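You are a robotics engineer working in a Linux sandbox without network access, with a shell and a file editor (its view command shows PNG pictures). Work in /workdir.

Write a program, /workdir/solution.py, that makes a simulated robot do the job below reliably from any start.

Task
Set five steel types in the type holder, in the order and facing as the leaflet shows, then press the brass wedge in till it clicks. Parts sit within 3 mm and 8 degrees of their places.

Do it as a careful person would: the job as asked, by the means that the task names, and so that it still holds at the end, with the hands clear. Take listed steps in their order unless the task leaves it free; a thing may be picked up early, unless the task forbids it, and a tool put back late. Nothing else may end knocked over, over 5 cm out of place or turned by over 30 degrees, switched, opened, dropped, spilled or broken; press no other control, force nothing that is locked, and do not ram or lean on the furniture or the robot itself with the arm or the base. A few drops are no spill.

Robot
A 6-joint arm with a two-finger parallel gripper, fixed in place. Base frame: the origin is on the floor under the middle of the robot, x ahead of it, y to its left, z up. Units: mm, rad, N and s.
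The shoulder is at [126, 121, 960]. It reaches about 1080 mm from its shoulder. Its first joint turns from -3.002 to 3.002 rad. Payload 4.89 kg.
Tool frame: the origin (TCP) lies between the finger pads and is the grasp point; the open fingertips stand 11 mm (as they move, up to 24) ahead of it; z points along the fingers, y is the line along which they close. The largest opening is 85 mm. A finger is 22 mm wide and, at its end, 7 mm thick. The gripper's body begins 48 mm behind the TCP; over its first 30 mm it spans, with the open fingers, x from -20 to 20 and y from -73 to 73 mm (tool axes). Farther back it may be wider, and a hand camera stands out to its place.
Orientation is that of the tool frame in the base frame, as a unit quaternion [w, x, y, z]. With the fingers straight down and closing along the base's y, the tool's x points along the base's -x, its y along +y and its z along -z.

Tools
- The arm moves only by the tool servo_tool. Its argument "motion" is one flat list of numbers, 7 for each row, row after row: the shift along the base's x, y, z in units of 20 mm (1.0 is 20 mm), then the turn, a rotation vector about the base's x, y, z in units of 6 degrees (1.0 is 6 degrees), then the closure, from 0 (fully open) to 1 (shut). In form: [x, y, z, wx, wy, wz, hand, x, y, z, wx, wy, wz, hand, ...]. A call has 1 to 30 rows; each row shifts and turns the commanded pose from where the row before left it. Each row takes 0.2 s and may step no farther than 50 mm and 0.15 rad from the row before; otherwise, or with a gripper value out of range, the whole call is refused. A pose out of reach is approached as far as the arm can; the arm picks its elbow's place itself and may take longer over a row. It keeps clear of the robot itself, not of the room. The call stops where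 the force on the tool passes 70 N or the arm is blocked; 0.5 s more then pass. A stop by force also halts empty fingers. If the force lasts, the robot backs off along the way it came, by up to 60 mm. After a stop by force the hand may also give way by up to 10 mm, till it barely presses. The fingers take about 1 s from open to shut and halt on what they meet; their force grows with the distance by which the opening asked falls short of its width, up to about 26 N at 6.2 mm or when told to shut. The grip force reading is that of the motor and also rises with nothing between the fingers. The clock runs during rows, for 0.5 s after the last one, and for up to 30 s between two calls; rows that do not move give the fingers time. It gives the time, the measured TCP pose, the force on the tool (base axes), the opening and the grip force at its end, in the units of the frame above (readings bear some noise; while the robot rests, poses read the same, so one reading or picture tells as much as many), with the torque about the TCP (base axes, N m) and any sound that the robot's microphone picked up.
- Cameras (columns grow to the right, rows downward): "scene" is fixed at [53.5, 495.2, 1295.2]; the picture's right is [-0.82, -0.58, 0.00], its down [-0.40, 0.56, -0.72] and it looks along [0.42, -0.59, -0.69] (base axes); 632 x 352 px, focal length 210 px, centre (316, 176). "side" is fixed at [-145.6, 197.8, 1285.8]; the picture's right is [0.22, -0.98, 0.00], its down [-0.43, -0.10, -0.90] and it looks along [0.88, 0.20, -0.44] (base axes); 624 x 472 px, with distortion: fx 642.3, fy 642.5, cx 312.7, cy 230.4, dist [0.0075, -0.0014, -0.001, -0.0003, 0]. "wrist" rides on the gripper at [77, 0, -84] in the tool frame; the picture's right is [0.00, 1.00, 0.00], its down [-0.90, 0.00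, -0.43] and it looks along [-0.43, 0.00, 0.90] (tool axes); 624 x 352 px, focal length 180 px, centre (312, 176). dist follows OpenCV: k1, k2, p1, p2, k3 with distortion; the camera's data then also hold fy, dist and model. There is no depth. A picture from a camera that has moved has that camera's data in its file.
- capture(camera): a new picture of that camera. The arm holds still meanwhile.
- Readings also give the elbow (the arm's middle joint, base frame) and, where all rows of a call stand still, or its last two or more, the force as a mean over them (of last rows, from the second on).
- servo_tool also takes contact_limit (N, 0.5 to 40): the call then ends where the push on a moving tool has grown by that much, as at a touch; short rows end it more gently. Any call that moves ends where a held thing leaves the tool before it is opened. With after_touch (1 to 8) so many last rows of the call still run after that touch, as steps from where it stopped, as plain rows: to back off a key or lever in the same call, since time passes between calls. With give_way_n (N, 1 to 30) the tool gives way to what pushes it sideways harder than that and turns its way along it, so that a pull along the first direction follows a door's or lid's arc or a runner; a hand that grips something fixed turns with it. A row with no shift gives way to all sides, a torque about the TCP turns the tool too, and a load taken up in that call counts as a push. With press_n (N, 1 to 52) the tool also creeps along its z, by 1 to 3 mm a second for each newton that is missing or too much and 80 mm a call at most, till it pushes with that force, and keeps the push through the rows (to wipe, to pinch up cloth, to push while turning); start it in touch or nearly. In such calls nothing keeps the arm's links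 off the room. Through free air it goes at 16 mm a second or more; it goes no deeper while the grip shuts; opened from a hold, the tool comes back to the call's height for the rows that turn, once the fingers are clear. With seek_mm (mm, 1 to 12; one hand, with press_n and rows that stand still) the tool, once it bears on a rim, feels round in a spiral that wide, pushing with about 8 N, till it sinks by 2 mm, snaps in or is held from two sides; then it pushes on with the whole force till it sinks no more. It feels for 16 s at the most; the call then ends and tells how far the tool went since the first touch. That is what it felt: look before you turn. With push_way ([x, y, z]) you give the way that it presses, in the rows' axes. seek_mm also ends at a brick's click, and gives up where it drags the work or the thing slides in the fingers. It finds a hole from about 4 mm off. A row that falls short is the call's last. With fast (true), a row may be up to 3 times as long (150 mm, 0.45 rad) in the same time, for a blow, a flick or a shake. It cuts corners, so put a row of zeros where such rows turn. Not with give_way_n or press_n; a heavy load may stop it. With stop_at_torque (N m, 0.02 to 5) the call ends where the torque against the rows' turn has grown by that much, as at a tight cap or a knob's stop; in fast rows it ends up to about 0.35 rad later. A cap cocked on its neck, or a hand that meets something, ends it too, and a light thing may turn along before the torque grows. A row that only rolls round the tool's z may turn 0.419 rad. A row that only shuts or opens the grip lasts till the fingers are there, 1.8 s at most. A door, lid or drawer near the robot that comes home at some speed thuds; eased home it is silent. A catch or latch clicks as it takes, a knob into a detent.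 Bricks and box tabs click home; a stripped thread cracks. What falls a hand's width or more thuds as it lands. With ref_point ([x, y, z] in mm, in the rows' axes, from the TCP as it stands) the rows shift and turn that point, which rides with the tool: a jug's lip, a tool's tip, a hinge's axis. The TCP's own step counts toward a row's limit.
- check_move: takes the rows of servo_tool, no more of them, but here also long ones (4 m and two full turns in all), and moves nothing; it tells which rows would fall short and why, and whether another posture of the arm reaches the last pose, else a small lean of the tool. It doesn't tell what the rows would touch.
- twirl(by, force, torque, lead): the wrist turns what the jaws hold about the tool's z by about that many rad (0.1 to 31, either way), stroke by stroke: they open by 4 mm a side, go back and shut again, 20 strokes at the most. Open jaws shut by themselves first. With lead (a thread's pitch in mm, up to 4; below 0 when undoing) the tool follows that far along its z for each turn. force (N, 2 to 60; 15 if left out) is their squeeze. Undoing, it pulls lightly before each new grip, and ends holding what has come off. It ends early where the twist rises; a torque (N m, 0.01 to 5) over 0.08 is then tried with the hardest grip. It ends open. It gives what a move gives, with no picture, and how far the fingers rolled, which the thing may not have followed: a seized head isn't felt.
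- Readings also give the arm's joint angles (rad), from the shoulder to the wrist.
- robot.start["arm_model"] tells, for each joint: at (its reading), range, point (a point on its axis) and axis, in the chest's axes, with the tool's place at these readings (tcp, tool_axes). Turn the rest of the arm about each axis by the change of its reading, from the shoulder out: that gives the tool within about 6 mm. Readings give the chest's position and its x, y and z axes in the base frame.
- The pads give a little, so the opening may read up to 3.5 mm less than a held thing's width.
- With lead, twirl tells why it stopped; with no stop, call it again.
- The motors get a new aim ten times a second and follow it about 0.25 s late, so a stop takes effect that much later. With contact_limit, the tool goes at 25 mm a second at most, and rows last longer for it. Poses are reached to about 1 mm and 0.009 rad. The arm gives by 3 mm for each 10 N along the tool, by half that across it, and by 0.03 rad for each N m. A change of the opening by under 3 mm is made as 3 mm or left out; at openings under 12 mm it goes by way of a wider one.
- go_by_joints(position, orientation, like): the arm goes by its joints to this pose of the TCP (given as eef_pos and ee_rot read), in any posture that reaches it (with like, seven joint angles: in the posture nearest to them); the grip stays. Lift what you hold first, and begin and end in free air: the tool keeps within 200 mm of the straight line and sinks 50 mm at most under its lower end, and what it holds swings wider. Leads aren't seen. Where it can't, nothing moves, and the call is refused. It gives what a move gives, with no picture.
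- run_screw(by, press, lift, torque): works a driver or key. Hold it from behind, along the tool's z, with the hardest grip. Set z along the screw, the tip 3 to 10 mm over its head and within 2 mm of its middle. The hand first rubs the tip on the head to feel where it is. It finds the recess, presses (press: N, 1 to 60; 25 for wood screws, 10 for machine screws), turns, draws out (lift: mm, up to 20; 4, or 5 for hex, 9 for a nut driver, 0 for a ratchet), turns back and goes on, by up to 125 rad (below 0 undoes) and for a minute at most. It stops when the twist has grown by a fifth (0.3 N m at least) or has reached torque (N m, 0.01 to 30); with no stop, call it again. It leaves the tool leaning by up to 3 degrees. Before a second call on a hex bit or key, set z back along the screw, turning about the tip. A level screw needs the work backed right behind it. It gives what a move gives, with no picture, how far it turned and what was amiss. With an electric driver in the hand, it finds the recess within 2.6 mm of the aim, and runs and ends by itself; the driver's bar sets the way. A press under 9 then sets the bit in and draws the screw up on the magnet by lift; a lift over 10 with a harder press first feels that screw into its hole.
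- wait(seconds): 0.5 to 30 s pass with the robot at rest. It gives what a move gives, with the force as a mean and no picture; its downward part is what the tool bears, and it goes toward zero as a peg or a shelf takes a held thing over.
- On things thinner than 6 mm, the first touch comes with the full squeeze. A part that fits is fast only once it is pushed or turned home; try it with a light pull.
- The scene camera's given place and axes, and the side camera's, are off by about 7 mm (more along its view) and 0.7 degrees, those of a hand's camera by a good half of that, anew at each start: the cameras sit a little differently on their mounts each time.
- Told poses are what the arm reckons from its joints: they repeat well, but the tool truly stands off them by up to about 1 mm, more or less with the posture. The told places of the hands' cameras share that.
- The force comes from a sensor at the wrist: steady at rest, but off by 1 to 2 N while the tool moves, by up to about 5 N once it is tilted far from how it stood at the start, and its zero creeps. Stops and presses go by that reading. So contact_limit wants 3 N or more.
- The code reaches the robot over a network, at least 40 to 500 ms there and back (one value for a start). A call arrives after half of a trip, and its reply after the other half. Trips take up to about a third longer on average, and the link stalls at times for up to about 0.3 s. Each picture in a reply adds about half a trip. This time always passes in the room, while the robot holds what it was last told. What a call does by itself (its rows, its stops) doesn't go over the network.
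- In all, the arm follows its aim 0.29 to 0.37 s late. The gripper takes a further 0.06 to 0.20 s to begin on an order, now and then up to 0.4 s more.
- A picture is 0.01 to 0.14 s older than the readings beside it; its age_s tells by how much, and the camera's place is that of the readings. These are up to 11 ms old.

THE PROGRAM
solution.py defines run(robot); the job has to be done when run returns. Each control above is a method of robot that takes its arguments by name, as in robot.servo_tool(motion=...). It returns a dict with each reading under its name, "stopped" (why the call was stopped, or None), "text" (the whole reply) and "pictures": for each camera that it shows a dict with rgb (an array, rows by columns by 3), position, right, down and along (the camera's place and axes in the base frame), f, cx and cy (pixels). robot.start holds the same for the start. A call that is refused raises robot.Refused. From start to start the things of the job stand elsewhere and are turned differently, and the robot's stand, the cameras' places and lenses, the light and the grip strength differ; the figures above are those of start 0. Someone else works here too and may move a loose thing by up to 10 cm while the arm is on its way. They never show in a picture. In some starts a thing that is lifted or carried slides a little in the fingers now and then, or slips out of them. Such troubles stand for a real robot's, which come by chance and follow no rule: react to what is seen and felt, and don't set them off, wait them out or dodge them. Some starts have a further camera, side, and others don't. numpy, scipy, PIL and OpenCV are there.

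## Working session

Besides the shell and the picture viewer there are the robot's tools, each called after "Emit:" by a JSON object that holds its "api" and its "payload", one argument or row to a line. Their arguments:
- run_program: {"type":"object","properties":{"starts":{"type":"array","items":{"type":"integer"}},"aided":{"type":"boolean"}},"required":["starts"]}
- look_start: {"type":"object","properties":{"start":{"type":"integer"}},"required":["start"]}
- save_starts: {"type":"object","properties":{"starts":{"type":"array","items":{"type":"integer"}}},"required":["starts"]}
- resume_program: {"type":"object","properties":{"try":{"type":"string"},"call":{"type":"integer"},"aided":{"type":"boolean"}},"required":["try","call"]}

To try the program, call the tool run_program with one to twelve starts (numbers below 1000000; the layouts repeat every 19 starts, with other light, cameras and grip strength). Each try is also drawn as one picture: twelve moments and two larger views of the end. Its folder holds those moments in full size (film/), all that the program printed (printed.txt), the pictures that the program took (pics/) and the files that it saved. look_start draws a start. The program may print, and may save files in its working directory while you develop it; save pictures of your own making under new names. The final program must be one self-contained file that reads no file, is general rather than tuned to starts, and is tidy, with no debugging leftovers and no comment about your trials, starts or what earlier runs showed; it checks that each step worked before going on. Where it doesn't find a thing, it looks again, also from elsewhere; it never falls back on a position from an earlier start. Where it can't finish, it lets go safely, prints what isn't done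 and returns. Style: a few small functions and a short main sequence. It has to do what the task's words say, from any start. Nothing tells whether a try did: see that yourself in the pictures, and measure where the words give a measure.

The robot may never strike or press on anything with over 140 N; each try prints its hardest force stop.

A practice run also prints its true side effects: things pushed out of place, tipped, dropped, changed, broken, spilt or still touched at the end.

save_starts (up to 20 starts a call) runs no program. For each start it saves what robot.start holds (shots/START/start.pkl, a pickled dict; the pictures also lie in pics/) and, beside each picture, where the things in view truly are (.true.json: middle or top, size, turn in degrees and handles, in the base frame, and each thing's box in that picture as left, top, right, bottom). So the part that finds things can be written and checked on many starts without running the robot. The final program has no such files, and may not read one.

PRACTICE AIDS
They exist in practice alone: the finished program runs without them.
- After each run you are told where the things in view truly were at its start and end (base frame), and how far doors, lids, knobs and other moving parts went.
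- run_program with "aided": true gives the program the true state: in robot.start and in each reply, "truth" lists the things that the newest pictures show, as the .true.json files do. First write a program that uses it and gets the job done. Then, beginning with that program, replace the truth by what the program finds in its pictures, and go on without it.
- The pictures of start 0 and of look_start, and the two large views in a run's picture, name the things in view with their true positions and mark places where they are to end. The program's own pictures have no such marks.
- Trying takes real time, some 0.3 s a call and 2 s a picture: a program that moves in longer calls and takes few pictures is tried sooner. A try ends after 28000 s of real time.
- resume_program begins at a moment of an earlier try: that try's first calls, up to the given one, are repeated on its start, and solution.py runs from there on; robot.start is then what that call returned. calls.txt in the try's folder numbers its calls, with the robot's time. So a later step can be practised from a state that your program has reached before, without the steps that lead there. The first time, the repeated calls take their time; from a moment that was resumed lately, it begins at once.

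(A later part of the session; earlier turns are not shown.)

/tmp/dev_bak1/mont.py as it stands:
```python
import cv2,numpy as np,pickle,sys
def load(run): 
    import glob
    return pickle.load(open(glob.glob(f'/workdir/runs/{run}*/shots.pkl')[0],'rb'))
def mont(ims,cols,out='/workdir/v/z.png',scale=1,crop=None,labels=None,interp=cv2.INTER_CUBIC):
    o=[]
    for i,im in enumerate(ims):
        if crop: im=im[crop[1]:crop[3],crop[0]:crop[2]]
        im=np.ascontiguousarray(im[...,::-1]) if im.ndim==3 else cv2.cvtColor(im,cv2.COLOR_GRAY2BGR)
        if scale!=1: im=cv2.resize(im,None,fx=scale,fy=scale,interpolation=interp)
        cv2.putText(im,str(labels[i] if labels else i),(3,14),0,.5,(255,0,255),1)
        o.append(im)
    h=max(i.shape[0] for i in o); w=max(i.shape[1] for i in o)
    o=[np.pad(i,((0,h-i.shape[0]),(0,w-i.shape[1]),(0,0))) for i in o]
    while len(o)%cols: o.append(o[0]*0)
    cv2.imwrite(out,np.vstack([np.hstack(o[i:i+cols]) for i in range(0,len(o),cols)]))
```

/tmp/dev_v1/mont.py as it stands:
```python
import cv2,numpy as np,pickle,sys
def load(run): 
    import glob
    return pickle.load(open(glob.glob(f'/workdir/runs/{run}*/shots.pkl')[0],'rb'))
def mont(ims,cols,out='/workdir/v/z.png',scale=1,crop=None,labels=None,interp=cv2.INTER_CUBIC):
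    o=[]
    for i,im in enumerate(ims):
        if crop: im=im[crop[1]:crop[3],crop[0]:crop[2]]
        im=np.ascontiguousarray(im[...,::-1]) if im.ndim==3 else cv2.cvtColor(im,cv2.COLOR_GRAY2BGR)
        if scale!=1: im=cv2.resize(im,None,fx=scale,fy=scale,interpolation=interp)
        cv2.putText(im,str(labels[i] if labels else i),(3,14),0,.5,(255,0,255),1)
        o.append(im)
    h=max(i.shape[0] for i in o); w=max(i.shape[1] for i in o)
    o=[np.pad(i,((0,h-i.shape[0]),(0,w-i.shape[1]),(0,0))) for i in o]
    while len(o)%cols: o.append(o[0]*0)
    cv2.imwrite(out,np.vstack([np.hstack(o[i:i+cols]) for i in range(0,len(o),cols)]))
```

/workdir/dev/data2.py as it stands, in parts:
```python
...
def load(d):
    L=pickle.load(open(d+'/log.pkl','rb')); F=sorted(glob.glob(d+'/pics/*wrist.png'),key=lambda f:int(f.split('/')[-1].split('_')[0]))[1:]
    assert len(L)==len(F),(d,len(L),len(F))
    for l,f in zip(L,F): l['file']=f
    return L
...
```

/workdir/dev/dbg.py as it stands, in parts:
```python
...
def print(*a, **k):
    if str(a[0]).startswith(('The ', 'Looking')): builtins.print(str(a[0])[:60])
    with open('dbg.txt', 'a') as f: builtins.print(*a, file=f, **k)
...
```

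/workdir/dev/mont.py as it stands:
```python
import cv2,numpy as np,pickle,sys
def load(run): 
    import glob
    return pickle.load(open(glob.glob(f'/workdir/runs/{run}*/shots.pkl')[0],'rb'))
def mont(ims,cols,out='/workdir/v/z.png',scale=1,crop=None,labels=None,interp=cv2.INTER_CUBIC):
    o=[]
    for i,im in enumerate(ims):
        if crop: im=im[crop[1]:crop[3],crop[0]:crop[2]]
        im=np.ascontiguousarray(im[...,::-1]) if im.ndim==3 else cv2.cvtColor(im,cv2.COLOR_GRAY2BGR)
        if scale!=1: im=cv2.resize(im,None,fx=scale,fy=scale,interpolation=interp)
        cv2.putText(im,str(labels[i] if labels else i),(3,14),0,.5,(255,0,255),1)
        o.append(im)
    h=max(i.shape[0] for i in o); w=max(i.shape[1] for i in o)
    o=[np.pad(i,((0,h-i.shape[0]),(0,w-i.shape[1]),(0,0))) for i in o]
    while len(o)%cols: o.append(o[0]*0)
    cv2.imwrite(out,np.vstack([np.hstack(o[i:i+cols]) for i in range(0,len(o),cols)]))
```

View /workdir/runs/025_start3016/film.png

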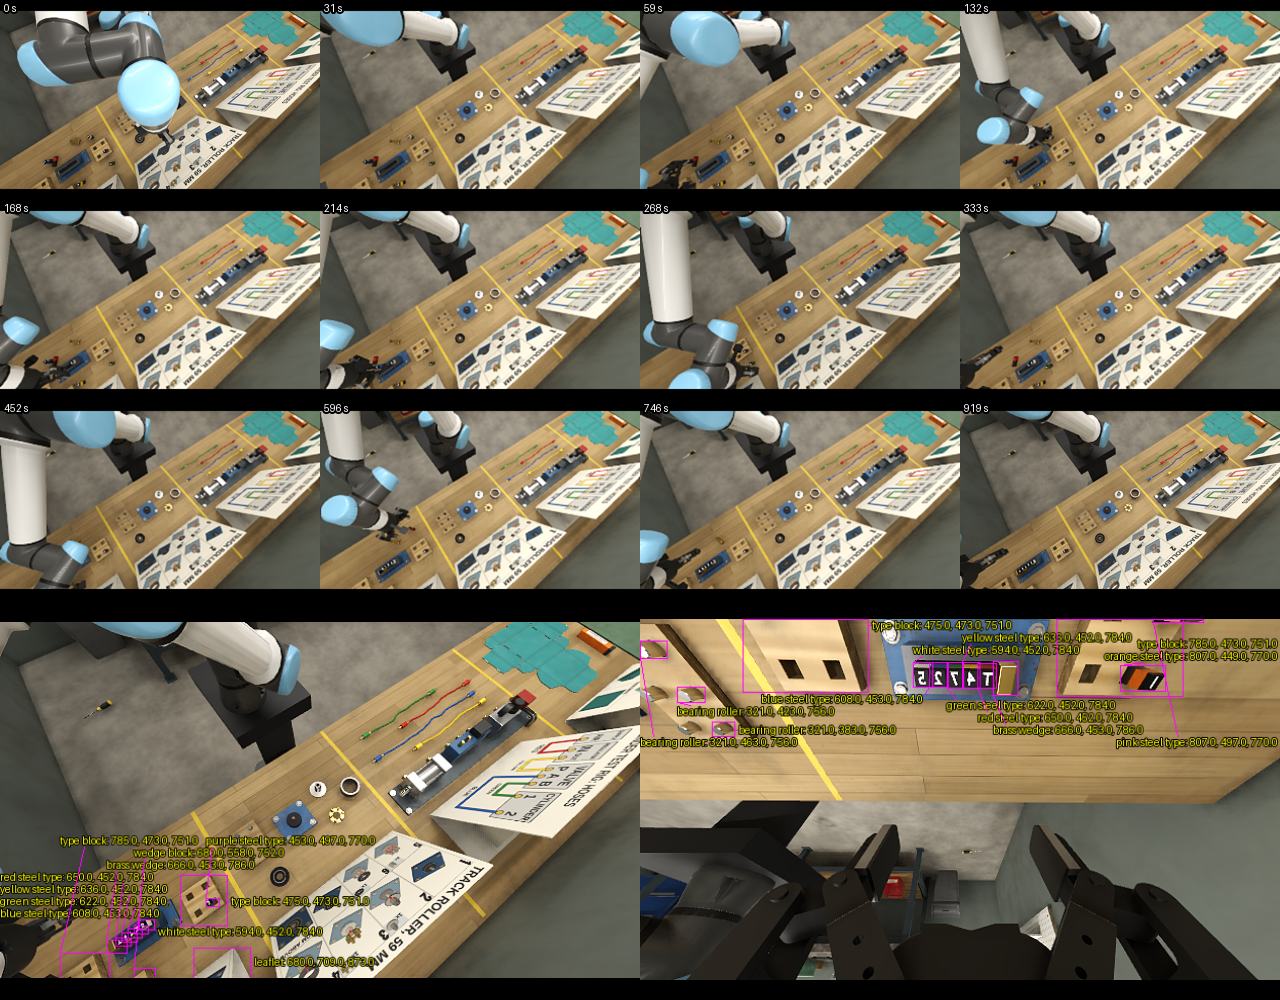

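```bash
cd /workdir && ls; ls runs/025_start3016 runs/025_start3016/film; grep -n -i "wedge" solution.py; for d in runs/025_start30*; do echo $d; cat $d/printed.txt | sort | uniq -c; grep -c -i click $d/calls.txt; done
```

```text
dev
pics
rep.sh
runs
shots
solution.py
start0
v
runs/025_start3016:
calls.txt
film
film.png
pics
printed.txt
solution.py

runs/025_start3016/film:
00_0s.png
01_31s.png
02_59s.png
03_132s.png
04_168s.png
05_214s.png
06_268s.png
07_333s.png
08_452s.png
09_596s.png
10_746s.png
11_919s.png
1:"""Sets five steel types in the type holder and presses the brass wedge home."""
470:WEDGE = Shape([((-6.7, 6.7), (-7, 7), (-17, 8.3)),          # body
477:WEDGE_HOLDS = [((-7, 7), (-7, 7), (-17, 26)), ((-6.3, 6.3), (-11, 11), (8.3, 26)), ((-4, 4), (-6, 6), (-26, 26))]
489:# A lying wedge may point either way, and be flat or on its edge, where it rests on its head and its tip.
490:WEDGE_SIDES = [way @ side for way in turn("x", [0, 180]) for side in (np.eye(4), turn("z", 90) @ turn("x", -8.3))]
521:    """A type, named by the colour of its band, or the brass wedge."""
526:        self.shape = TYPE if self.is_type else WEDGE
551:        # An upright wedge stands in a hole and shows little but its head.
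598:                rolls = [np.eye(4)] if self.is_type else WEDGE_SIDES
624:# Origin: on the bench under the holder's middle; x along the slot to the wedge's end; y to the leaflet.
634:WEDGE_BLOCK = Shape([((-26, 26), (-26, 26), (0, 6))]
638:BLOCKS = [(TYPE_BLOCK, shift(-155, 20)), (TYPE_BLOCK, shift(155, 20)), (WEDGE_BLOCK, shift(50, 105))]
801:    for axis, spans in enumerate(TYPE_HOLDS if part.is_type else WEDGE_HOLDS):
1248:    """Seats the types in their order and then the wedge, and recovers from mishaps."""
1264:def press_wedge(arm, bench):
1265:    """Presses on the wedge's head with shut fingertips till it clicks."""
1266:    wedge = bench.parts[-1]
1267:    head = apply(bench.holder @ SEATS[wedge.name], [(1, 0, 26)])
1270:    for at in poses[bench.room(shift(z=5) @ poses, 0, wedge) > 1]:
1282:    raise Trouble("the wedge did not click")
1300:        press_wedge(arm, bench)
1304:        print("The five types are set and the wedge has clicked in.")
runs/025_start3011
      1 The five types are set and the wedge has clicked in.
0
runs/025_start3012
      1 The five types are set and the wedge has clicked in.
0
runs/025_start3013
      6 Looking again: the part slipped out.
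      1 The five types are set and the wedge has clicked in.
0
runs/025_start3014
      3 Looking again: the part slipped out.
      1 The five types are set and the wedge has clicked in.
0
runs/025_start3015
      1 The five types are set and the wedge has clicked in.
0
runs/025_start3016
      2 Looking again: the part slipped out.
      1 The five types are set and the wedge has clicked in.
0
runs/025_start3017
      1 The five types are set and the wedge has clicked in.
0
runs/025_start3018
      1 The five types are set and the wedge has clicked in.
0
runs/025_start3019
      1 The five types are set and the wedge has clicked in.
0
runs/025_start3020
      1 The five types are set and the wedge has clicked in.
0
```

```bash
cd /workdir && sed -n 455,520p solution.py; sed -n 620,660p solution.py; sed -n 1200,1308p solution.py; ls v | head -100; ls runs/025_start3016/pics | tail -12; tail -12 runs/025_start3016/calls.txt | cut -c1-260
```

```text
        for _ in range(4):
            w = weight / (1 + ((offset - J @ step) / (.3 * reach)) ** 2)
            step = np.linalg.solve(J.T * w @ J + np.eye(len(free)), J.T * w @ offset - moved)
        moved += step
        change = 100 * step @ free
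        pose, View.mount = nudged(pose, change[:6]), View.mount @ twist(change[6:])
    return pose, float(np.mean(weight * np.exp(-2 * (offset - J @ step) ** 2)))


# ---------------------------------------------------------------- the loose parts

TYPE = Shape([((-7, 7), (-7, 7), (-24, 1.2)),               # body
              ((-7, 7), (-7, 7), (1.2, 18.6)),              # coloured band
              ((-5.9, 5.9), (-5.9, 5.9), (18.6, 23))],      # top with the sign
             [rim(6.9, 6.9, -23.8), rim(6.9, 6.9, 1.2), rim(6.95, 6.95, 18.6), rim(5.9, 5.9, 22.9)], step=2.)
WEDGE = Shape([((-6.7, 6.7), (-7, 7), (-17, 8.3)),          # body
               ((-6.3, 6.3), (-10.7, 10.7), (8.3, 25.8)),   # head
               ((-4, 4), (-6, 6), (-26, -17))],             # tip
              [rim(6.2, 10.6, 8.3), rim(6.2, 10.6, 25.7)],
              [rim(4, 6, -25.9), rim(6.7, 7.1, -17), rim(6.7, 7.1, 8.3)], step=2.)
# For each axis along which the fingers can close on a part, the box that they then hold.
TYPE_HOLDS = [((-7, 7), (-7, 7), (-24, 18.6)), ((-7, 7), (-7, 7), (-24, 18.6)), ((-6, 6), (-6, 6), (-24, 24))]
WEDGE_HOLDS = [((-7, 7), (-7, 7), (-17, 26)), ((-6.3, 6.3), (-11, 11), (8.3, 26)), ((-4, 4), (-6, 6), (-26, 26))]
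# The strokes of the mirrored sign on each type's top, in the leaflet's order from the left.
SIGNS = {
    "white": [(-2, 4.6), (1.5, 4.6), (1.5, 1.1), (-.3, 1.1), (-1.7, .1),
              (-2, -1.3), (-1.2, -3), (.5, -3.6), (2.6, -2.7)],
    "blue": [(2.7, 2.9), (2.1, 4.1), (.5, 4.7), (-1, 3.9), (-1.5, 2), (-.6, -.1), (2.5, -3.5), (-2.4, -3.5)],
    "green": [(2.3, 4.6), (-2.5, 4.6), (1.5, -3.6)],
    "yellow": [(-1.3, -3.6), (-1.5, 4.9), (3, -.4), (-2.7, -.4)],
    "red": [(-3.4, 4.5), (3.4, 4.5), (0, 4.5), (0, -3.7)],
}
LYING, LEANING = (np.concatenate([turn("z", np.arange(0, 360, 12)) @ turn("y", tilt) for tilt in tilts])
                  for tilts in [(90, 80, 100, 68, 112, 50, 130), (15, 26, 37)])
# A lying wedge may point either way, and be flat or on its edge, where it rests on its head and its tip.
WEDGE_SIDES = [way @ side for way in turn("x", [0, 180]) for side in (np.eye(4), turn("z", 90) @ turn("x", -8.3))]


def grid(*axes):
    return np.stack(np.meshgrid(*axes, indexing="ij"), -1).reshape(-1, len(axes)).astype(float)


def skin(spans):
    """Points and normals on the four long faces of a box."""
    (_, x), (_, y), (low, high) = spans
    local = grid([-1, 1], [-.75, 0, .75], np.linspace(low + 1.5, high - 1.5, 4))
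    points = np.r_[local, local[:, [1, 0, 2]]] * [x, y, 1]
    return points, np.r_[local * [1, 0, 0], local[:, [1, 0, 2]] * [0, 1, 0]]


def peaks(spots, votes, count):
    """The best spots round each of the highest peaks of the votes."""
    best = []
    for _ in range(count):
        far = np.linalg.norm(spots - spots[np.argmax(votes)], axis=1)
        best += list(np.argsort(-votes * (far < 14))[:24])
        votes = votes * (far > 14)
    return spots[best]


def liking(poses):
    """Standing or lying flat is likelier than leaning."""
    return np.where(np.abs(poses[..., 2, :3]).max(-1) > .9995, 1., .85)


class Part:
        return np.mean([(unit(s - s.mean(-1, keepdims=True)) @ wanted).max(1) for s in seen], axis=0)


# ---------------------------------------------------------------- the bench, in the holder's frame
# Origin: on the bench under the holder's middle; x along the slot to the wedge's end; y to the leaflet.

HOLDER = Shape([((-81, 81), (-35.4, 35.4), (0, 8)), ((-55, 55), (-19, 19), (8, 20)),
                ((-55, 55), (-19, -8), (8, 42)), ((-55, 55), (8, 19), (8, 42)),
                ((-55, -44), (-19, 19), (8, 42)), ((44, 55), (-19, 19), (8, 42))]
               + [((x - 7, x + 7), (y - 7, y + 7), (8, 15)) for x in (-71, 71) for y in (-25.5, 25.5)],
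               [rim(81.4, 35.7, 0), rim(81.3, 35.6, 7.7)], [rim(55, 19, 8), rim(55, 19, 42.2)], [rim(44.5, 8.6, 42.2)])
PLATE = Shape(HOLDER.solids[:6], [rim(81.3, 35.6, 7.7)])
TYPE_BLOCK = Shape([((-42, 42), (-44, 44), (0, 21.3))], [rim(42, 44, 0), rim(42, 44, 21.3)],
                   *[[rim(7.8, 7.8, 21.3) + [x, y, 0]] for x in (-22, 22) for y in (-24, 24)])
WEDGE_BLOCK = Shape([((-26, 26), (-26, 26), (0, 6))]
                    + [(*spans, (6, 23.2)) for wall in ((-26, -7.8), (7.8, 26))
                       for spans in itertools.permutations([wall, (-26, 26)])],
                    [rim(26, 26, 0), rim(26, 26, 23.2)], [rim(7.8, 7.8, 23.2)])
BLOCKS = [(TYPE_BLOCK, shift(-155, 20)), (TYPE_BLOCK, shift(155, 20)), (WEDGE_BLOCK, shift(50, 105))]
SEATS = dict(zip([*SIGNS, "brass"], shift([-36, -22, -8, 6, 20, 36], 0, [44, 44, 44, 44, 44, 46])))
BAY = 275
SHEET = turn("x", -27)
TABLE_HEIGHT = 750
HOLDER_MARKS = [("plate", grid([62, 70, 78], [-11, 0, 11], [8])), ("plate", grid([-62, -70, -78], [-11, 0, 11], [8])),
                ("wood", grid([-88, 88], [-28, -10, 10, 28], [0])), ("wood", grid(range(-70, 71, 20), [-42, 42], [0])),
                ("plate", grid(range(-50, 51, 20), [-32, 32], [8]))]
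LEAFLET_MARKS = [("white", apply(SHEET, grid(range(-200, 201, 50), [0], [7, 19]))),
                 ("wood", grid(range(-200, 201, 50), [-7], [0])),
                 ("plate", apply(SHEET, np.r_[grid([55, 100, 145], [0], [36, 97]), grid([22, 180], [0], [67]),
                                              [(-160, 0, 55), (-110, 0, 48), (-60, 0, 40), (-28, 0, 58)]])),
                 ("white", apply(SHEET, grid([-204, -2, 204], [0], [30, 60, 90])))]


def best_match(views, poses, marks):
    """The score and the pose, of those given, at which the views best show each set of points in its paint."""
    score = 1.
    for paint, points in marks:
        score = score * looks_like(views, paint, apply(poses, points))
        keep = np.argsort(-score)[:len(poses) // 3 + 1]
        poses, score = poses[keep], score[keep]
    return score[0] ** (1 / len(marks)), poses[0]
        if not put(arm, bench, move, origin):
            arm.step(z=-250, contact_limit=5)
        part.pose, part.failed = origin, failed
        raise Mishap(f"the {part.name} part did not go in")
    if slides:
        arm.step(z=1)
        arm.follow(line(arm.aim, shift(*-(ENTRY + 5) * bench.holder[:3, 0]) @ arm.aim, 1), contact_limit=5)
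    part.pose, part.seated = move.goal, move.seating
    release(arm, bench)


def drag(arm, bench, part):
    """Draws a lying part that cannot be gripped to another place, with shut fingertips pressed lightly on it."""
    locate(arm, bench, part)
    found = part.pose[2, 2] < .99 and plan_drag(bench, part)
    if not found or not arm.go(lifted(found[0], bench), bench.shunned()):
        raise Trouble(f"the {part.name} part cannot be gripped")
    at, way = found
    arm.grip(0)
    if arm.step(z=at[2, 3] - 5 - arm.aim[2, 3], contact_limit=4):
        arm.step(z=-1)
        arm.step(*way, contact_limit=12)
    rise(arm, bench)


def next_move(arm, bench):
    """A move for the next part in the leaflet's order, or for one in its way; failing that, the part is dragged."""
    part, *others = [part for part in bench.parts if not part.seated]
    on_holder = [other for other in others[::-1] if other.pose is not None and bench.on_holder([other.pose[:3, 3]])]
    for candidate in on_holder + [part]:
        locate(arm, bench, candidate)
        move = plan(bench, candidate, aside=candidate is not part)
        if move:
            return move
    places = np.array([part.pose, bench.holder @ SEATS[part.name]])[:, :3, 3]
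    gaps = {other: np.linalg.norm(places - other.pose[:3, 3], axis=1).min()
            for other in others if other.pose is not None}
    for other in sorted(gaps, key=gaps.get):
        if gaps[other] < 100:
            locate(arm, bench, other)
            move = plan(bench, other, aside=True)
            if move:
                return move
    drag(arm, bench, part)
    raise Mishap(f"the {part.name} part had to be dragged")


def set_parts(arm, bench):
    """Seats the types in their order and then the wedge, and recovers from mishaps."""
    for _ in range(60):
        try:
            move = next_move(arm, bench)
            carry_out(arm, bench, move)
            if move.seating and check_seats(arm, bench) and bench.parts[-1].seated:
                return
        except Mishap as mishap:
            print(f"Looking again: {mishap}.")
            release(arm, bench)
            overview(arm, bench)
            check_seats(arm, bench)
            find_parts(bench)
    raise Trouble("too many tries")


def press_wedge(arm, bench):
    """Presses on the wedge's head with shut fingertips till it clicks."""
    wedge = bench.parts[-1]
    head = apply(bench.holder @ SEATS[wedge.name], [(1, 0, 26)])
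    poses = pressing(head, bench.heading + np.array([90, -90]), (0, 8, -8, 16, -16))
    arm.grip(0)
    for at in poses[bench.room(shift(z=5) @ poses, 0, wedge) > 1]:
        if not arm.go(shift(z=20) @ at, bench.shunned()):
            continue
        idle = arm.force
        arm.step(z=-28, contact_limit=5)
        for _ in range(30):
            if arm.clicked or arm.force[2] - idle[2] > 45 or arm.pose[2, 3] < at[2, 3] - 5:
                break
            arm.step(z=-1.5)
        rise(arm, bench)
        if arm.clicked:
            return
    raise Trouble("the wedge did not click")


def let_go(arm):
    """Sets down whatever is held, and takes the hand up."""
    with contextlib.suppress(Trouble, arm.robot.Refused):
        if arm.holds():
            arm.step(z=-250, contact_limit=5)
            arm.grip(arm.width + SLACK)
        arm.step(z=80)


def run(robot):
    arm, bench = Arm(robot), None
    try:
        bench = find_holder(arm)
        survey(arm, bench)
        set_parts(arm, bench)
        press_wedge(arm, bench)
        if not check_seats(arm, bench):
            raise Trouble("a part has left its seat")
        arm.step(z=60)
        print("The five types are set and the wedge has clicked in.")
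    except (Trouble, robot.Refused) as trouble:
        let_go(arm)
        loose = [part.name for part in bench.parts if not part.seated] if bench else list(SEATS)
        print(f"The job is not done: {trouble}. Parts not set: {', '.join(loose) or 'none'}.")
scene_0.png
scene_12.png
scene_18.png
scene_6.png
side_0.png
side_12.png
side_18.png
side_6.png
wrist_0.png
wrist_12.png
wrist_18.png
wrist_6.png
z.png
z2.png
z3.png
355_wrist.json
355_wrist.png
357_wrist.json
357_wrist.png
372_wrist.json
372_wrist.png
375_wrist.json
375_wrist.png
389_wrist.json
389_wrist.png
391_wrist.json
391_wrist.png
336 896.8 s servo_tool
337 898.3 s servo_tool
338 899.8 s servo_tool
339 901.3 s servo_tool
340 902.8 s servo_tool
341 904.4 s servo_tool
342 906.7 s servo_tool
343 908.7 s servo_tool
344 908.9 s capture
345 915.6 s servo_tool
346 915.9 s capture
347 918.5 s servo_tool
```

```bash
cd /workdir && python3 - <<'E'
import json,glob
for f in sorted(glob.glob('shots/*/pics/*.true.json'))[:60]:
    d=json.load(open(f))
    items=d if isinstance(d,list) else d.get('things',d)
    for t in items:
        if 'wedge' in json.dumps(t) and 'brass' in json.dumps(t):
            print(f,json.dumps(t)[:400]); break
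E
```

```text
shots/0/pics/000_scene.true.json {"name": "brass wedge", "centre": [608.0, 317.0, 747.0], "size": [14.0, 22.0, 52.0], "yaw": -13.0, "tilt": 90, "foot_top_z": [740.0, 754.0], "box": [209, 193, 220, 206]}
shots/0/pics/000_side.true.json {"name": "brass wedge", "centre": [608.0, 317.0, 747.0], "size": [14.0, 22.0, 52.0], "yaw": -13.0, "tilt": 90, "foot_top_z": [740.0, 754.0], "box": [329, 326, 354, 354]}
shots/0/pics/000_wrist.true.json {"name": "brass wedge", "centre": [608.0, 317.0, 747.0], "size": [14.0, 22.0, 52.0], "yaw": -13.0, "tilt": 90, "foot_top_z": [740.0, 754.0], "box": [479, 161, 504, 185]}
shots/1/pics/000_scene.true.json {"name": "brass wedge", "centre": [695.0, 519.0, 747.0], "size": [14.0, 22.0, 52.0], "yaw": -9.0, "tilt": 90, "foot_top_z": [740.0, 754.0], "box": [237, 289, 253, 306]}
shots/1/pics/000_side.true.json {"name": "brass wedge", "centre": [695.0, 519.0, 747.0], "size": [14.0, 22.0, 52.0], "yaw": -9.0, "tilt": 90, "foot_top_z": [740.0, 754.0]}
shots/1/pics/000_wrist.true.json {"name": "brass wedge", "centre": [695.0, 519.0, 747.0], "size": [14.0, 22.0, 52.0], "yaw": -9.0, "tilt": 90, "foot_top_z": [740.0, 754.0], "box": [427, 159, 445, 180]}
shots/10/pics/000_scene.true.json {"name": "brass wedge", "centre": [546.0, -628.0, 747.0], "size": [14.0, 22.0, 52.0], "yaw": -44.0, "tilt": 90, "foot_top_z": [740.0, 754.0], "box": [320, 184, 329, 191]}
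shots/10/pics/000_side.true.json {"name": "brass wedge", "centre": [546.0, -628.0, 747.0], "size": [14.0, 22.0, 52.0], "yaw": -44.0, "tilt": 90, "foot_top_z": [740.0, 754.0], "box": [135, 317, 153, 340]}
shots/10/pics/000_wrist.true.json {"name": "brass wedge", "centre": [546.0, -628.0, 747.0], "size": [14.0, 22.0, 52.0], "yaw": -44.0, "tilt": 90, "foot_top_z": [740.0, 754.0], "box": [250, 224, 265, 236]}
shots/1000/pics/000_scene.true.json {"name": "brass wedge", "centre": [536.0, 678.0, 747.0], "size": [14.0, 22.0, 52.0], "yaw": -74.0, "tilt": 90, "foot_top_z": [740.0, 754.0], "box": [313, 294, 335, 306]}
shots/1000/pics/000_side.true.json {"name": "brass wedge", "centre": [536.0, 678.0, 747.0], "size": [14.0, 22.0, 52.0], "yaw": -74.0, "tilt": 90, "foot_top_z": [740.0, 754.0], "box": [109, 386, 157, 408]}
shots/1000/pics/000_wrist.true.json {"name": "brass wedge", "centre": [536.0, 678.0, 747.0], "size": [14.0, 22.0, 52.0], "yaw": -74.0, "tilt": 90, "foot_top_z": [740.0, 754.0], "box": [430, 138, 456, 152]}
shots/11/pics/000_scene.true.json {"name": "brass wedge", "centre": [662.0, 410.0, 747.0], "size": [14.0, 22.0, 52.0], "yaw": 103.0, "tilt": 90, "foot_top_z": [740.0, 754.0], "box": [306, 200, 325, 213]}
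shots/11/pics/000_side.true.json {"name": "brass wedge", "centre": [662.0, 410.0, 747.0], "size": [14.0, 22.0, 52.0], "yaw": 103.0, "tilt": 90, "foot_top_z": [740.0, 754.0], "box": [251, 354, 289, 374]}
shots/11/pics/000_wrist.true.json {"name": "brass wedge", "centre": [662.0, 410.0, 747.0], "size": [14.0, 22.0, 52.0], "yaw": 103.0, "tilt": 90, "foot_top_z": [740.0, 754.0], "box": [431, 165, 455, 176]}
shots/12/pics/000_scene.true.json {"name": "brass wedge", "centre": [536.0, 678.0, 747.0], "size": [14.0, 22.0, 52.0], "yaw": -74.0, "tilt": 90, "foot_top_z": [740.0, 754.0], "box": [62, 324, 94, 352]}
shots/12/pics/000_side.true.json {"name": "brass wedge", "centre": [536.0, 678.0, 747.0], "size": [14.0, 22.0, 52.0], "yaw": -74.0, "tilt": 90, "foot_top_z": [740.0, 754.0], "box": [243, 296, 270, 308]}
shots/12/pics/000_wrist.true.json {"name": "brass wedge", "centre": [536.0, 678.0, 747.0], "size": [14.0, 22.0, 52.0], "yaw": -74.0, "tilt": 90, "foot_top_z": [740.0, 754.0], "box": [432, 205, 455, 217]}
shots/13/pics/000_scene.true.json {"name": "brass wedge", "centre": [508.0, 671.0, 747.0], "size": [14.0, 22.0, 52.0], "yaw": -166.0, "tilt": 90, "foot_top_z": [740.0, 754.0], "box": [187, 330, 211, 341]}
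shots/13/pics/000_side.true.json {"name": "brass wedge", "centre": [508.0, 671.0, 747.0], "size": [14.0, 22.0, 52.0], "yaw": -166.0, "tilt": 90, "foot_top_z": [740.0, 754.0], "box": [261, 322, 281, 340]}
shots/13/pics/000_wrist.true.json {"name": "brass wedge", "centre": [508.0, 671.0, 747.0], "size": [14.0, 22.0, 52.0], "yaw": -166.0, "tilt": 90, "foot_top_z": [740.0, 754.0], "box": [361, 261, 369, 274]}
shots/14/pics/000_scene.true.json {"name": "brass wedge", "centre": [574.0, 349.0, 747.0], "size": [14.0, 22.0, 52.0], "yaw": -43.0, "tilt": 90, "foot_top_z": [740.0, 754.0], "box": [493, 274, 512, 287]}
shots/14/pics/000_side.true.json {"name": "brass wedge", "centre": [574.0, 349.0, 747.0], "size": [14.0, 22.0, 52.0], "yaw": -43.0, "tilt": 90, "foot_top_z": [740.0, 754.0], "box": [316, 300, 335, 319]}
shots/14/pics/000_wrist.true.json {"name": "brass wedge", "centre": [574.0, 349.0, 747.0], "size": [14.0, 22.0, 52.0], "yaw": -43.0, "tilt": 90, "foot_top_z": [740.0, 754.0], "box": [287, 186, 307, 206]}
shots/15/pics/000_scene.true.json {"name": "brass wedge", "centre": [749.0, 283.0, 747.0], "size": [14.0, 22.0, 52.0], "yaw": 75.0, "tilt": 90, "foot_top_z": [740.0, 754.0], "box": [216, 157, 236, 176]}
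shots/15/pics/000_side.true.json {"name": "brass wedge", "centre": [749.0, 283.0, 747.0], "size": [14.0, 22.0, 52.0], "yaw": 75.0, "tilt": 90, "foot_top_z": [740.0, 754.0], "box": [370, 331, 403, 350]}
shots/15/pics/000_wrist.true.json {"name": "brass wedge", "centre": [749.0, 283.0, 747.0], "size": [14.0, 22.0, 52.0], "yaw": 75.0, "tilt": 90, "foot_top_z": [740.0, 754.0], "box": [278, 276, 296, 286]}
shots/16/pics/000_scene.true.json {"name": "brass wedge", "centre": [640.0, 367.0, 747.0], "size": [14.0, 22.0, 52.0], "yaw": 74.0, "tilt": 90, "foot_top_z": [740.0, 754.0], "box": [308, 65, 324, 73]}
shots/16/pics/000_side.true.json {"name": "brass wedge", "centre": [640.0, 367.0, 747.0], "size": [14.0, 22.0, 52.0], "yaw": 74.0, "tilt": 90, "foot_top_z": [740.0, 754.0], "box": [324, 327, 360, 341]}
shots/16/pics/000_wrist.true.json {"name": "brass wedge", "centre": [640.0, 367.0, 747.0], "size": [14.0, 22.0, 52.0], "yaw": 74.0, "tilt": 90, "foot_top_z": [740.0, 754.0], "box": [316, 260, 336, 272]}
shots/17/pics/000_scene.true.json {"name": "brass wedge", "centre": [729.0, 568.0, 747.0], "size": [14.0, 22.0, 52.0], "yaw": -81.0, "tilt": 90, "foot_top_z": [740.0, 754.0], "box": [327, 135, 341, 141]}
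shots/17/pics/000_side.true.json {"name": "brass wedge", "centre": [729.0, 568.0, 747.0], "size": [14.0, 22.0, 52.0], "yaw": -81.0, "tilt": 90, "foot_top_z": [740.0, 754.0], "box": [289, 292, 316, 307]}
shots/17/pics/000_wrist.true.json {"name": "brass wedge", "centre": [729.0, 568.0, 747.0], "size": [14.0, 22.0, 52.0], "yaw": -81.0, "tilt": 90, "foot_top_z": [740.0, 754.0], "box": [350, 276, 368, 286]}
shots/18/pics/000_scene.true.json {"name": "brass wedge", "centre": [775.0, 387.0, 747.0], "size": [14.0, 22.0, 52.0], "yaw": -140.0, "tilt": 90, "foot_top_z": [740.0, 754.0]}
shots/18/pics/000_side.true.json {"name": "brass wedge", "centre": [775.0, 387.0, 747.0], "size": [14.0, 22.0, 52.0], "yaw": -140.0, "tilt": 90, "foot_top_z": [740.0, 754.0], "box": [323, 383, 372, 405]}
shots/18/pics/000_wrist.true.json {"name": "brass wedge", "centre": [775.0, 387.0, 747.0], "size": [14.0, 22.0, 52.0], "yaw": -140.0, "tilt": 90, "foot_top_z": [740.0, 754.0], "box": [287, 245, 303, 260]}
shots/2/pics/000_scene.true.json {"name": "brass wedge", "centre": [685.0, 559.0, 747.0], "size": [14.0, 22.0, 52.0], "yaw": -95.0, "tilt": 90, "foot_top_z": [740.0, 754.0]}
shots/2/pics/000_side.true.json {"name": "brass wedge", "centre": [685.0, 559.0, 747.0], "size": [14.0, 22.0, 52.0], "yaw": -95.0, "tilt": 90, "foot_top_z": [740.0, 754.0], "box": [160, 351, 200, 370]}
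shots/2/pics/000_wrist.true.json {"name": "brass wedge", "centre": [685.0, 559.0, 747.0], "size": [14.0, 22.0, 52.0], "yaw": -95.0, "tilt": 90, "foot_top_z": [740.0, 754.0], "box": [350, 259, 371, 269]}
shots/2001/pics/000_scene.true.json {"name": "brass wedge", "centre": [588.0, 345.0, 747.0], "size": [14.0, 22.0, 52.0], "yaw": -117.0, "tilt": 90, "foot_top_z": [740.0, 754.0], "box": [203, 168, 221, 181]}
shots/2001/pics/000_side.true.json {"name": "brass wedge", "centre": [588.0, 345.0, 747.0], "size": [14.0, 22.0, 52.0], "yaw": -117.0, "tilt": 90, "foot_top_z": [740.0, 754.0], "box": [190, 340, 231, 360]}
shots/2001/pics/000_wrist.true.json {"name": "brass wedge", "centre": [588.0, 345.0, 747.0], "size": [14.0, 22.0, 52.0], "yaw": -117.0, "tilt": 90, "foot_top_z": [740.0, 754.0], "box": [277, 250, 297, 263]}
shots/3/pics/000_scene.true.json {"name": "brass wedge", "centre": [704.0, 450.0, 750.0], "size": [14.0, 22.0, 52.0], "yaw": -86.0, "tilt": 82, "foot_top_z": [735.0, 764.0], "box": [333, 236, 341, 251]}
shots/3/pics/000_side.true.json {"name": "brass wedge", "centre": [704.0, 450.0, 750.0], "size": [14.0, 22.0, 52.0], "yaw": -86.0, "tilt": 82, "foot_top_z": [735.0, 764.0], "box": [346, 327, 355, 356]}
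shots/3/pics/000_wrist.true.json {"name": "brass wedge", "centre": [704.0, 450.0, 750.0], "size": [14.0, 22.0, 52.0], "yaw": -86.0, "tilt": 82, "foot_top_z": [735.0, 764.0], "box": [397, 209, 406, 217]}
shots/31337/pics/000_scene.true.json {"name": "brass wedge", "centre": [588.0, 345.0, 747.0], "size": [14.0, 22.0, 52.0], "yaw": -117.0, "tilt": 90, "foot_top_z": [740.0, 754.0], "box": [364, 299, 383, 314]}
shots/31337/pics/000_side.true.json {"name": "brass wedge", "centre": [588.0, 345.0, 747.0], "size": [14.0, 22.0, 52.0], "yaw": -117.0, "tilt": 90, "foot_top_z": [740.0, 754.0], "box": [331, 320, 360, 336]}
shots/31337/pics/000_wrist.true.json {"name": "brass wedge", "centre": [588.0, 345.0, 747.0], "size": [14.0, 22.0, 52.0], "yaw": -117.0, "tilt": 90, "foot_top_z": [740.0, 754.0], "box": [328, 222, 352, 237]}
shots/4/pics/000_scene.true.json {"name": "brass wedge", "centre": [594.0, 526.0, 747.0], "size": [14.0, 22.0, 52.0], "yaw": -92.0, "tilt": 90, "foot_top_z": [740.0, 754.0], "box": [286, 221, 300, 232]}
shots/4/pics/000_side.true.json {"name": "brass wedge", "centre": [594.0, 526.0, 747.0], "size": [14.0, 22.0, 52.0], "yaw": -92.0, "tilt": 90, "foot_top_z": [740.0, 754.0], "box": [163, 336, 192, 354]}
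shots/4/pics/000_wrist.true.json {"name": "brass wedge", "centre": [594.0, 526.0, 747.0], "size": [14.0, 22.0, 52.0], "yaw": -92.0, "tilt": 90, "foot_top_z": [740.0, 754.0], "box": [360, 188, 383, 198]}
shots/5/pics/000_scene.true.json {"name": "brass wedge", "centre": [604.0, 538.0, 747.0], "size": [14.0, 22.0, 52.0], "yaw": 15.0, "tilt": 90, "foot_top_z": [740.0, 754.0], "box": [233, 114, 243, 120]}
shots/5/pics/000_side.true.json {"name": "brass wedge", "centre": [604.0, 538.0, 747.0], "size": [14.0, 22.0, 52.0], "yaw": 15.0, "tilt": 90, "foot_top_z": [740.0, 754.0], "box": [139, 324, 159, 345]}
shots/5/pics/000_wrist.true.json {"name": "brass wedge", "centre": [604.0, 538.0, 747.0], "size": [14.0, 22.0, 52.0], "yaw": 15.0, "tilt": 90, "foot_top_z": [740.0, 754.0], "box": [321, 259, 330, 276]}
shots/54321/pics/000_scene.true.json {"name": "brass wedge", "centre": [608.0, 317.0, 747.0], "size": [14.0, 22.0, 52.0], "yaw": -13.0, "tilt": 90, "foot_top_z": [740.0, 754.0], "box": [365, 190, 373, 203]}
shots/54321/pics/000_side.true.json {"name": "brass wedge", "centre": [608.0, 317.0, 747.0], "size": [14.0, 22.0, 52.0], "yaw": -13.0, "tilt": 90, "foot_top_z": [740.0, 754.0], "box": [243, 338, 280, 355]}
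shots/54321/pics/000_wrist.true.json {"name": "brass wedge", "centre": [608.0, 317.0, 747.0], "size": [14.0, 22.0, 52.0], "yaw": -13.0, "tilt": 90, "foot_top_z": [740.0, 754.0], "box": [481, 195, 506, 217]}
shots/6/pics/000_scene.true.json {"name": "brass wedge", "centre": [588.0, 346.0, 747.0], "size": [14.0, 22.0, 52.0], "yaw": -117.0, "tilt": 90, "foot_top_z": [740.0, 754.0], "box": [380, 211, 394, 228]}
shots/6/pics/000_side.true.json {"name": "brass wedge", "centre": [588.0, 346.0, 747.0], "size": [14.0, 22.0, 52.0], "yaw": -117.0, "tilt": 90, "foot_top_z": [740.0, 754.0], "box": [267, 365, 301, 400]}
shots/6/pics/000_wrist.true.json {"name": "brass wedge", "centre": [588.0, 346.0, 747.0], "size": [14.0, 22.0, 52.0], "yaw": -117.0, "tilt": 90, "foot_top_z": [740.0, 754.0], "box": [325, 135, 354, 157]}
```

```bash
cd /workdir && python3 - <<'E'
import json,glob,re
import numpy as np, cv2
def proj(j,p):
    d=np.array(p)-np.array(j['position'])
    z=d@np.array(j['along'])
    return j['cx']+j['f']*(d@np.array(j['right']))/z, j['cy']+j['f']*(d@np.array(j['down']))/z, z
rows=[]
for s,p in [(3016,(666,453,800)),(3015,(716,553,800)),(3018,(666,503,800))]:
    fs=sorted(glob.glob(f'runs/025_start{s}/pics/*_wrist.json'))[-5:]
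    row=[]
    for f in fs:
        j=json.load(open(f)); im=cv2.imread(f.replace('.json','.png'))
        u,v,z=proj(j,p)
        h=45*j['f']/z
        M=np.array([[150/h,0,150-u*150/h],[0,150/h,150-v*150/h]])
        c=cv2.warpAffine(im,M,(300,300),flags=cv2.INTER_CUBIC)
        cv2.putText(c,f'{s} {f.split("/")[-1][:3]}',(4,16),0,.5,(0,255,255),1)
        row.append(c)
    rows.append(np.hstack(row))
cv2.imwrite('v/wedge_cmp.png',np.vstack(rows))
E
grep -h -o "brass wedge middle[^;]*" -r runs/02[0-4]*/ 2>/dev/null | head; ls runs | head -40; ls pics | head; ls dev
```

```text
002_start1
003_start1
005_start6
006_start16
007_start10
007_start4
008_start10
008_start4
009_start0
009_start1
009_start13
009_start14
009_start15
009_start2001
009_start3
009_start5
009_start7
009_start777777
009_start8
009_start9
010_start5
011_start9
012_start0
012_start1
012_start11
012_start2
012_start3
012_start4
012_start6
012_start7
012_start9
013_start10
013_start12
013_start13
013_start14
013_start15
013_start16
013_start17
013_start18
013_start8
LF.pkl
ba.py
benches.pkl
build.sh
cal.pkl
cal_003.pkl
cal_005.pkl
clean.py
data.py
data2.py
dbg.py
ed.py
lay.py
lay0.pkl
lay1.pkl
mont.py
orth.py
p1_geom.py
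p2_arm.py
p3_see.py
p4_parts.py
p5_bench.py
p6_plan.py
p7_job.py
poses.pkl
stat.pkl
t1.py
t10.py
t11.py
t12.py
t13.py
t14.py
t15.py
t16.py
t17.py
t18.py
t19.py
t2.py
t20.py
t21.py
t22.py
t23.py
t24.py
t25.py
t26.py
t27.py
t28.py
t29.py
t3.py
t30.py
t31.py
t32.py
t33.py
t34.py
t4.py
t5.py
t6.py
t7.py
t8.py
t9.py
vis.py
x1.py
x2.py
x3.py
x4.py
xlib.py
```

View /workdir/v/wedge_cmp.png

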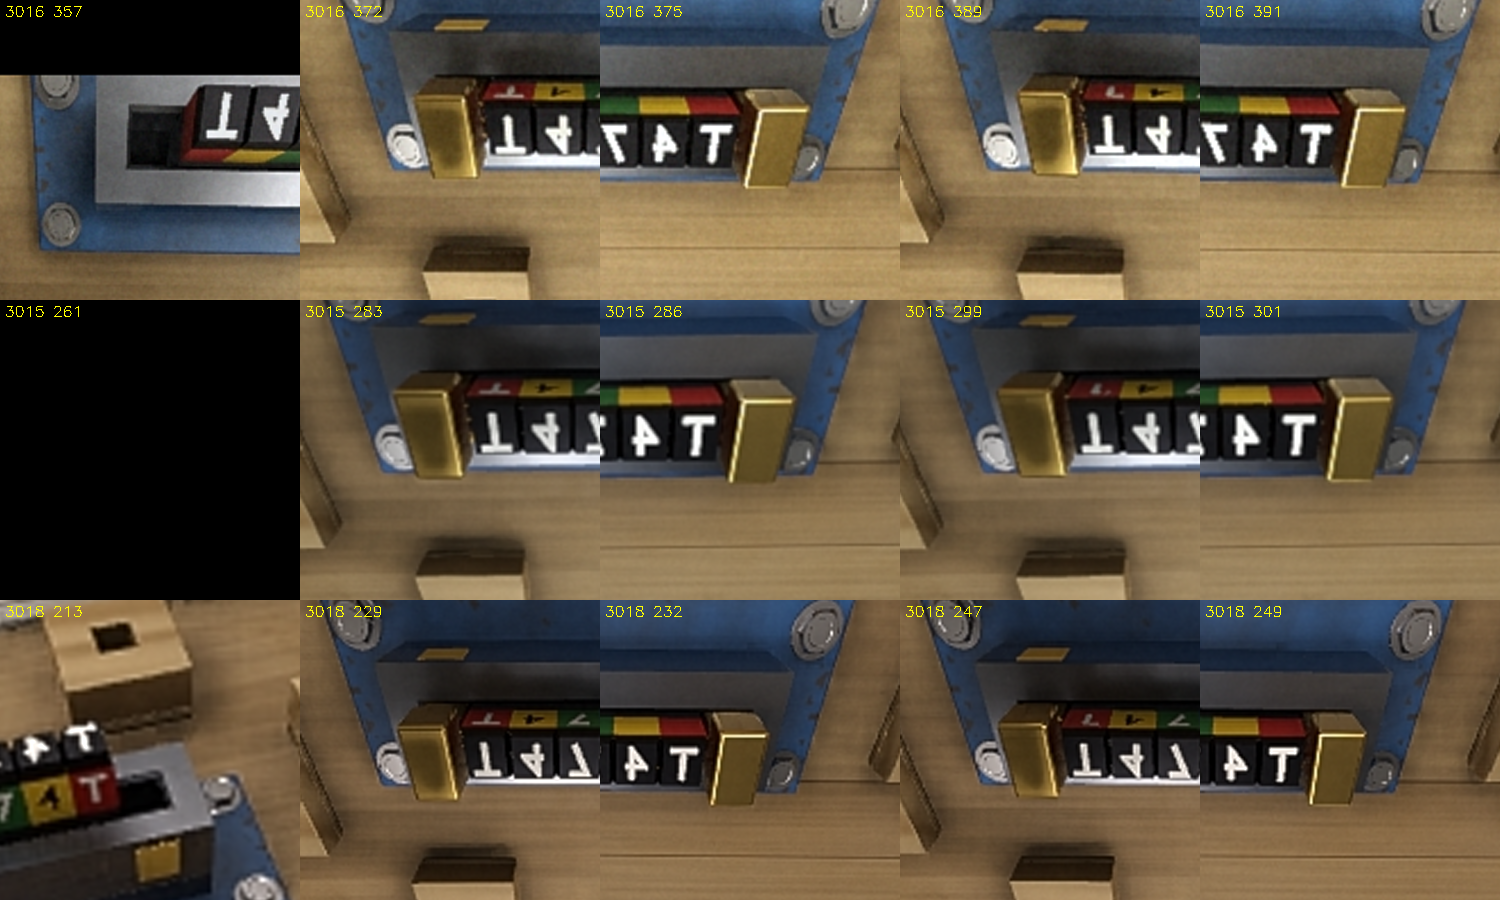

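```bash
cd /workdir && cat dev/orth.py | head -40; python3 - <<'E'
import json,glob
import numpy as np, cv2
# pick wrist pictures of layout 1 runs that see the leaflet largest
for s in ['002_start1','003_start1']:
    print(s, len(glob.glob(f'runs/{s}/pics/*_wrist.json')), glob.glob(f'runs/{s}/*'))
E
```

```text
from mont import *
def plane(s,c,A,o,u,v,w,h,res=0.125,f=None):
    f=f or s['f']
    K=np.array([[f,0,s['cx']-.5],[0,f,s['cy']-.5],[0,0,1]])
    H=K@A.T@np.c_[np.array(u)*res,np.array(v)*res,np.array(o)-c]
    return cv2.warpPerspective(s['rgb'],H,(int(w/res),int(h/res)),flags=cv2.INTER_CUBIC|cv2.WARP_INVERSE_MAP)
def grid(im,res,step=10):
    im=im.copy()
    for x in np.arange(0,im.shape[1],step/res):
        for y in np.arange(0,im.shape[0],step/res): cv2.circle(im,(int(x),int(y)),1,(0,255,0),-1)
    return im
002_start1 1 ['runs/002_start1/pics']
003_start1 28 ['runs/003_start1/film', 'runs/003_start1/calls.txt', 'runs/003_start1/solution.py', 'runs/003_start1/printed.txt', 'runs/003_start1/shots.pkl', 'runs/003_start1/pics', 'runs/003_start1/film.png']
```

```bash
cd /workdir && python3 - <<'E'
import json,glob
import numpy as np, cv2
fs=sorted(glob.glob('runs/003_start1/pics/*_wrist.png'))
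ims=[]
for f in fs:
    im=cv2.resize(cv2.imread(f),(234,132),interpolation=cv2.INTER_AREA)
    cv2.putText(im,f.split('/')[-1][:3],(3,14),0,.5,(0,255,255),1); ims.append(im)
while len(ims)%6: ims.append(np.zeros_like(ims[0]))
cv2.imwrite('v/m003.png',np.vstack([np.hstack(ims[i:i+6]) for i in range(0,len(ims),6)]))
E
```

```text
(no output)
```

View /workdir/v/m003.png

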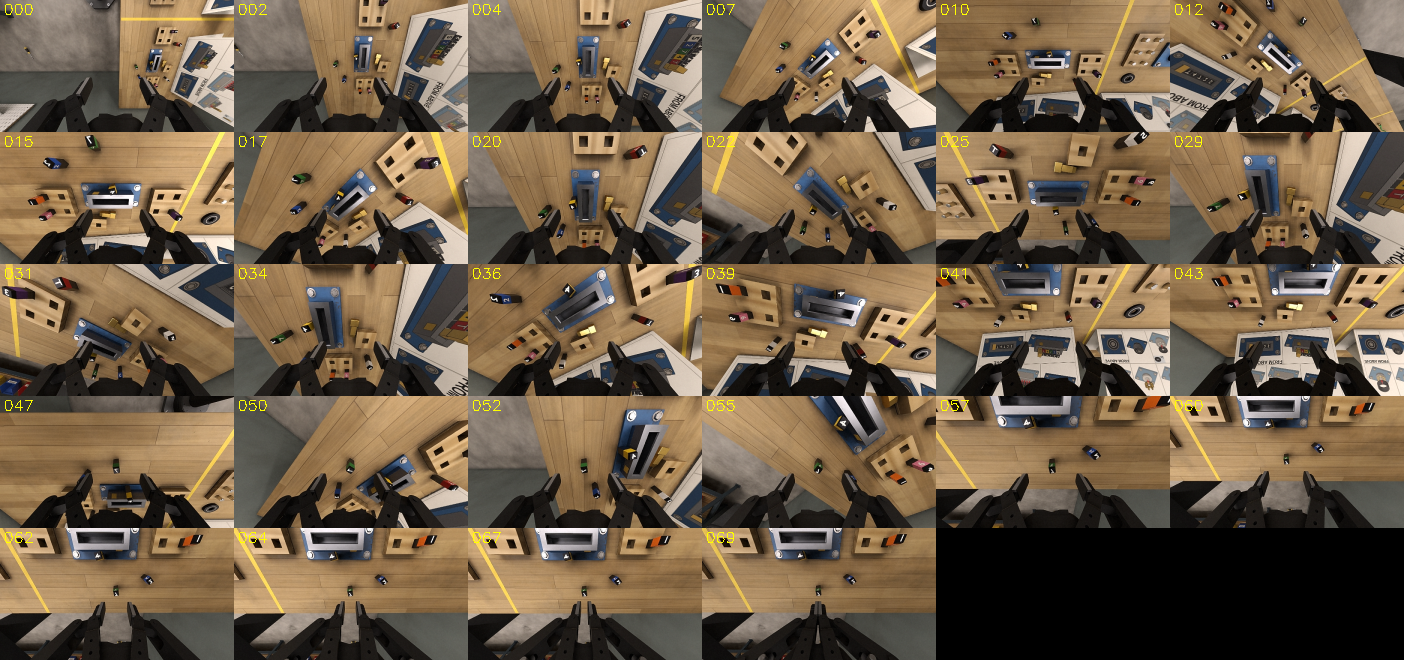

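```bash
cd /workdir && python3 - <<'E'
import json,glob
import numpy as np, cv2
def rect(f,c,yaw,res=.45):
    j=json.load(open(f.replace('.png','.json'))); im=cv2.imread(f)
    a=np.radians(yaw); u=np.array([np.cos(a),np.sin(a),0]); n=np.array([-np.sin(a),np.cos(a),0])
    up=n*np.sin(np.radians(27))+np.array([0,0,np.cos(np.radians(27))])
    o=np.array(c)-u*225+up*160
    K=np.array([[j['f'],0,j['cx']-.5],[0,j['f'],j['cy']-.5],[0,0,1]])
    A=np.array([j['right'],j['down'],j['along']])
    H=K@A@np.c_[u*res,-up*res,o-np.array(j['position'])]
    return cv2.warpPerspective(im,H,(int(450/res),int(320/res)),flags=cv2.INTER_CUBIC|cv2.WARP_INVERSE_MAP)
best=[]
for f in glob.glob('shots/*/pics/000_*.true.json'):
    d=json.load(open(f)); items=d if isinstance(d,list) else d.get('things',d)
    j=json.load(open(f.replace('.true','')))
    W,Hh=cv2.imread(f.replace('.true.json','.png')).shape[1::-1]
    for t in items:
        if t['name']=='leaflet' and 'box' in t and t['centre'][0]>600:
            l,tp,r,b=t['box']
            if l>2 and tp>2 and r<W-2 and b<Hh-2: best.append(((r-l)*(b-tp),f,t['centre'],t['yaw']))
best.sort(reverse=True)
for b in best[:6]: print(b)
cv2.imwrite('v/leaf.png',np.vstack([rect(b[1].replace('.true.json','.png'),b[2],b[3]) for b in best[:2]]))
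E
```

```text
Traceback (most recent call last):
  File "<stdin>", line 23, in <module>
ValueError: need at least one array to concatenate
```

View /workdir/v/leaf.png

```text
The path /workdir/v/leaf.png does not exist. Please provide a valid path.
```

```bash
cd /workdir && cat > dev/leaf.py <<'E'
import json,glob
import numpy as np, cv2
def frame(c,yaw):
    a=np.radians(yaw); u=np.array([np.cos(a),np.sin(a),0]); n=np.array([-np.sin(a),np.cos(a),0])
    return u, n*np.sin(np.radians(27))+np.array([0,0,np.cos(np.radians(27))])
def rect(f,c,yaw,res=.55):
    j=json.load(open(f.replace('.png','.json'))); im=cv2.imread(f)
    u,up=frame(c,yaw)
    o=np.array(c)-u*225+up*160
    K=np.array([[j['f'],0,j['cx']-.5],[0,j['f'],j['cy']-.5],[0,0,1]])
    A=np.array([j['right'],j['down'],j['along']])
    H=K@A@np.c_[u*res,-up*res,o-np.array(j['position'])]
    return cv2.warpPerspective(im,H,(int(450/res),int(320/res)),flags=cv2.INTER_CUBIC|cv2.WARP_INVERSE_MAP)
best=[]
for s,c,yaw in [(3011,(679,705,873),13),(3014,(736,842,873),-7),(3015,(704,829,873),1),(3016,(680,709,873),-1),(3017,(816,682,873),-10),(3018,(725,755,873),0),(3019,(908,733,873),6),(3020,(798,847,873),-13)]:
    u,up=frame(c,yaw)
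    P=np.array([np.array(c)+u*x+up*y for x in range(-200,201,40) for y in range(-130,131,26)])
    for f in glob.glob(f'runs/025_start{s}/pics/*.json'):
        j=json.load(open(f))
        if 'position' not in j: continue
        d=P-np.array(j['position']); z=d@np.array(j['along'])
        x=j['cx']+j['f']*(d@np.array(j['right']))/z; y=j['cy']+j['f']*(d@np.array(j['down']))/z
        ok=(z>0)&(x>0)&(x<2*j['cx'])&(y>0)&(y<2*j['cy']*(.62 if 'wrist' in f else 1))
        n=np.cross(u,up)
        sc=np.mean(ok*np.minimum(np.abs(d@n)/np.linalg.norm(d,axis=1)*j['f']**2/z**2,1.))
        best.append((sc,f.replace('.json','.png'),c,yaw))
best.sort(reverse=True)
for b in best[:6]: print(b)
ims=[rect(*b[1:]) for b in best[:4]]
cv2.imwrite('v/leaf.png',np.vstack([np.hstack(ims[:2]),np.hstack(ims[2:])]))
E
python3 dev/leaf.py
```

```text
(np.float64(0.3099532515131644), 'runs/025_start3020/pics/030_wrist.png', (798, 847, 873), -13)
(np.float64(0.29598345595653575), 'runs/025_start3019/pics/029_wrist.png', (908, 733, 873), 6)
(np.float64(0.27866953797576016), 'runs/025_start3015/pics/093_wrist.png', (704, 829, 873), 1)
(np.float64(0.24851720559238052), 'runs/025_start3017/pics/000_side.png', (816, 682, 873), -10)
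(np.float64(0.24004967825852408), 'runs/025_start3018/pics/147_wrist.png', (725, 755, 873), 0)
(np.float64(0.2143072215901953), 'runs/025_start3014/pics/000_side.png', (736, 842, 873), -7)
```

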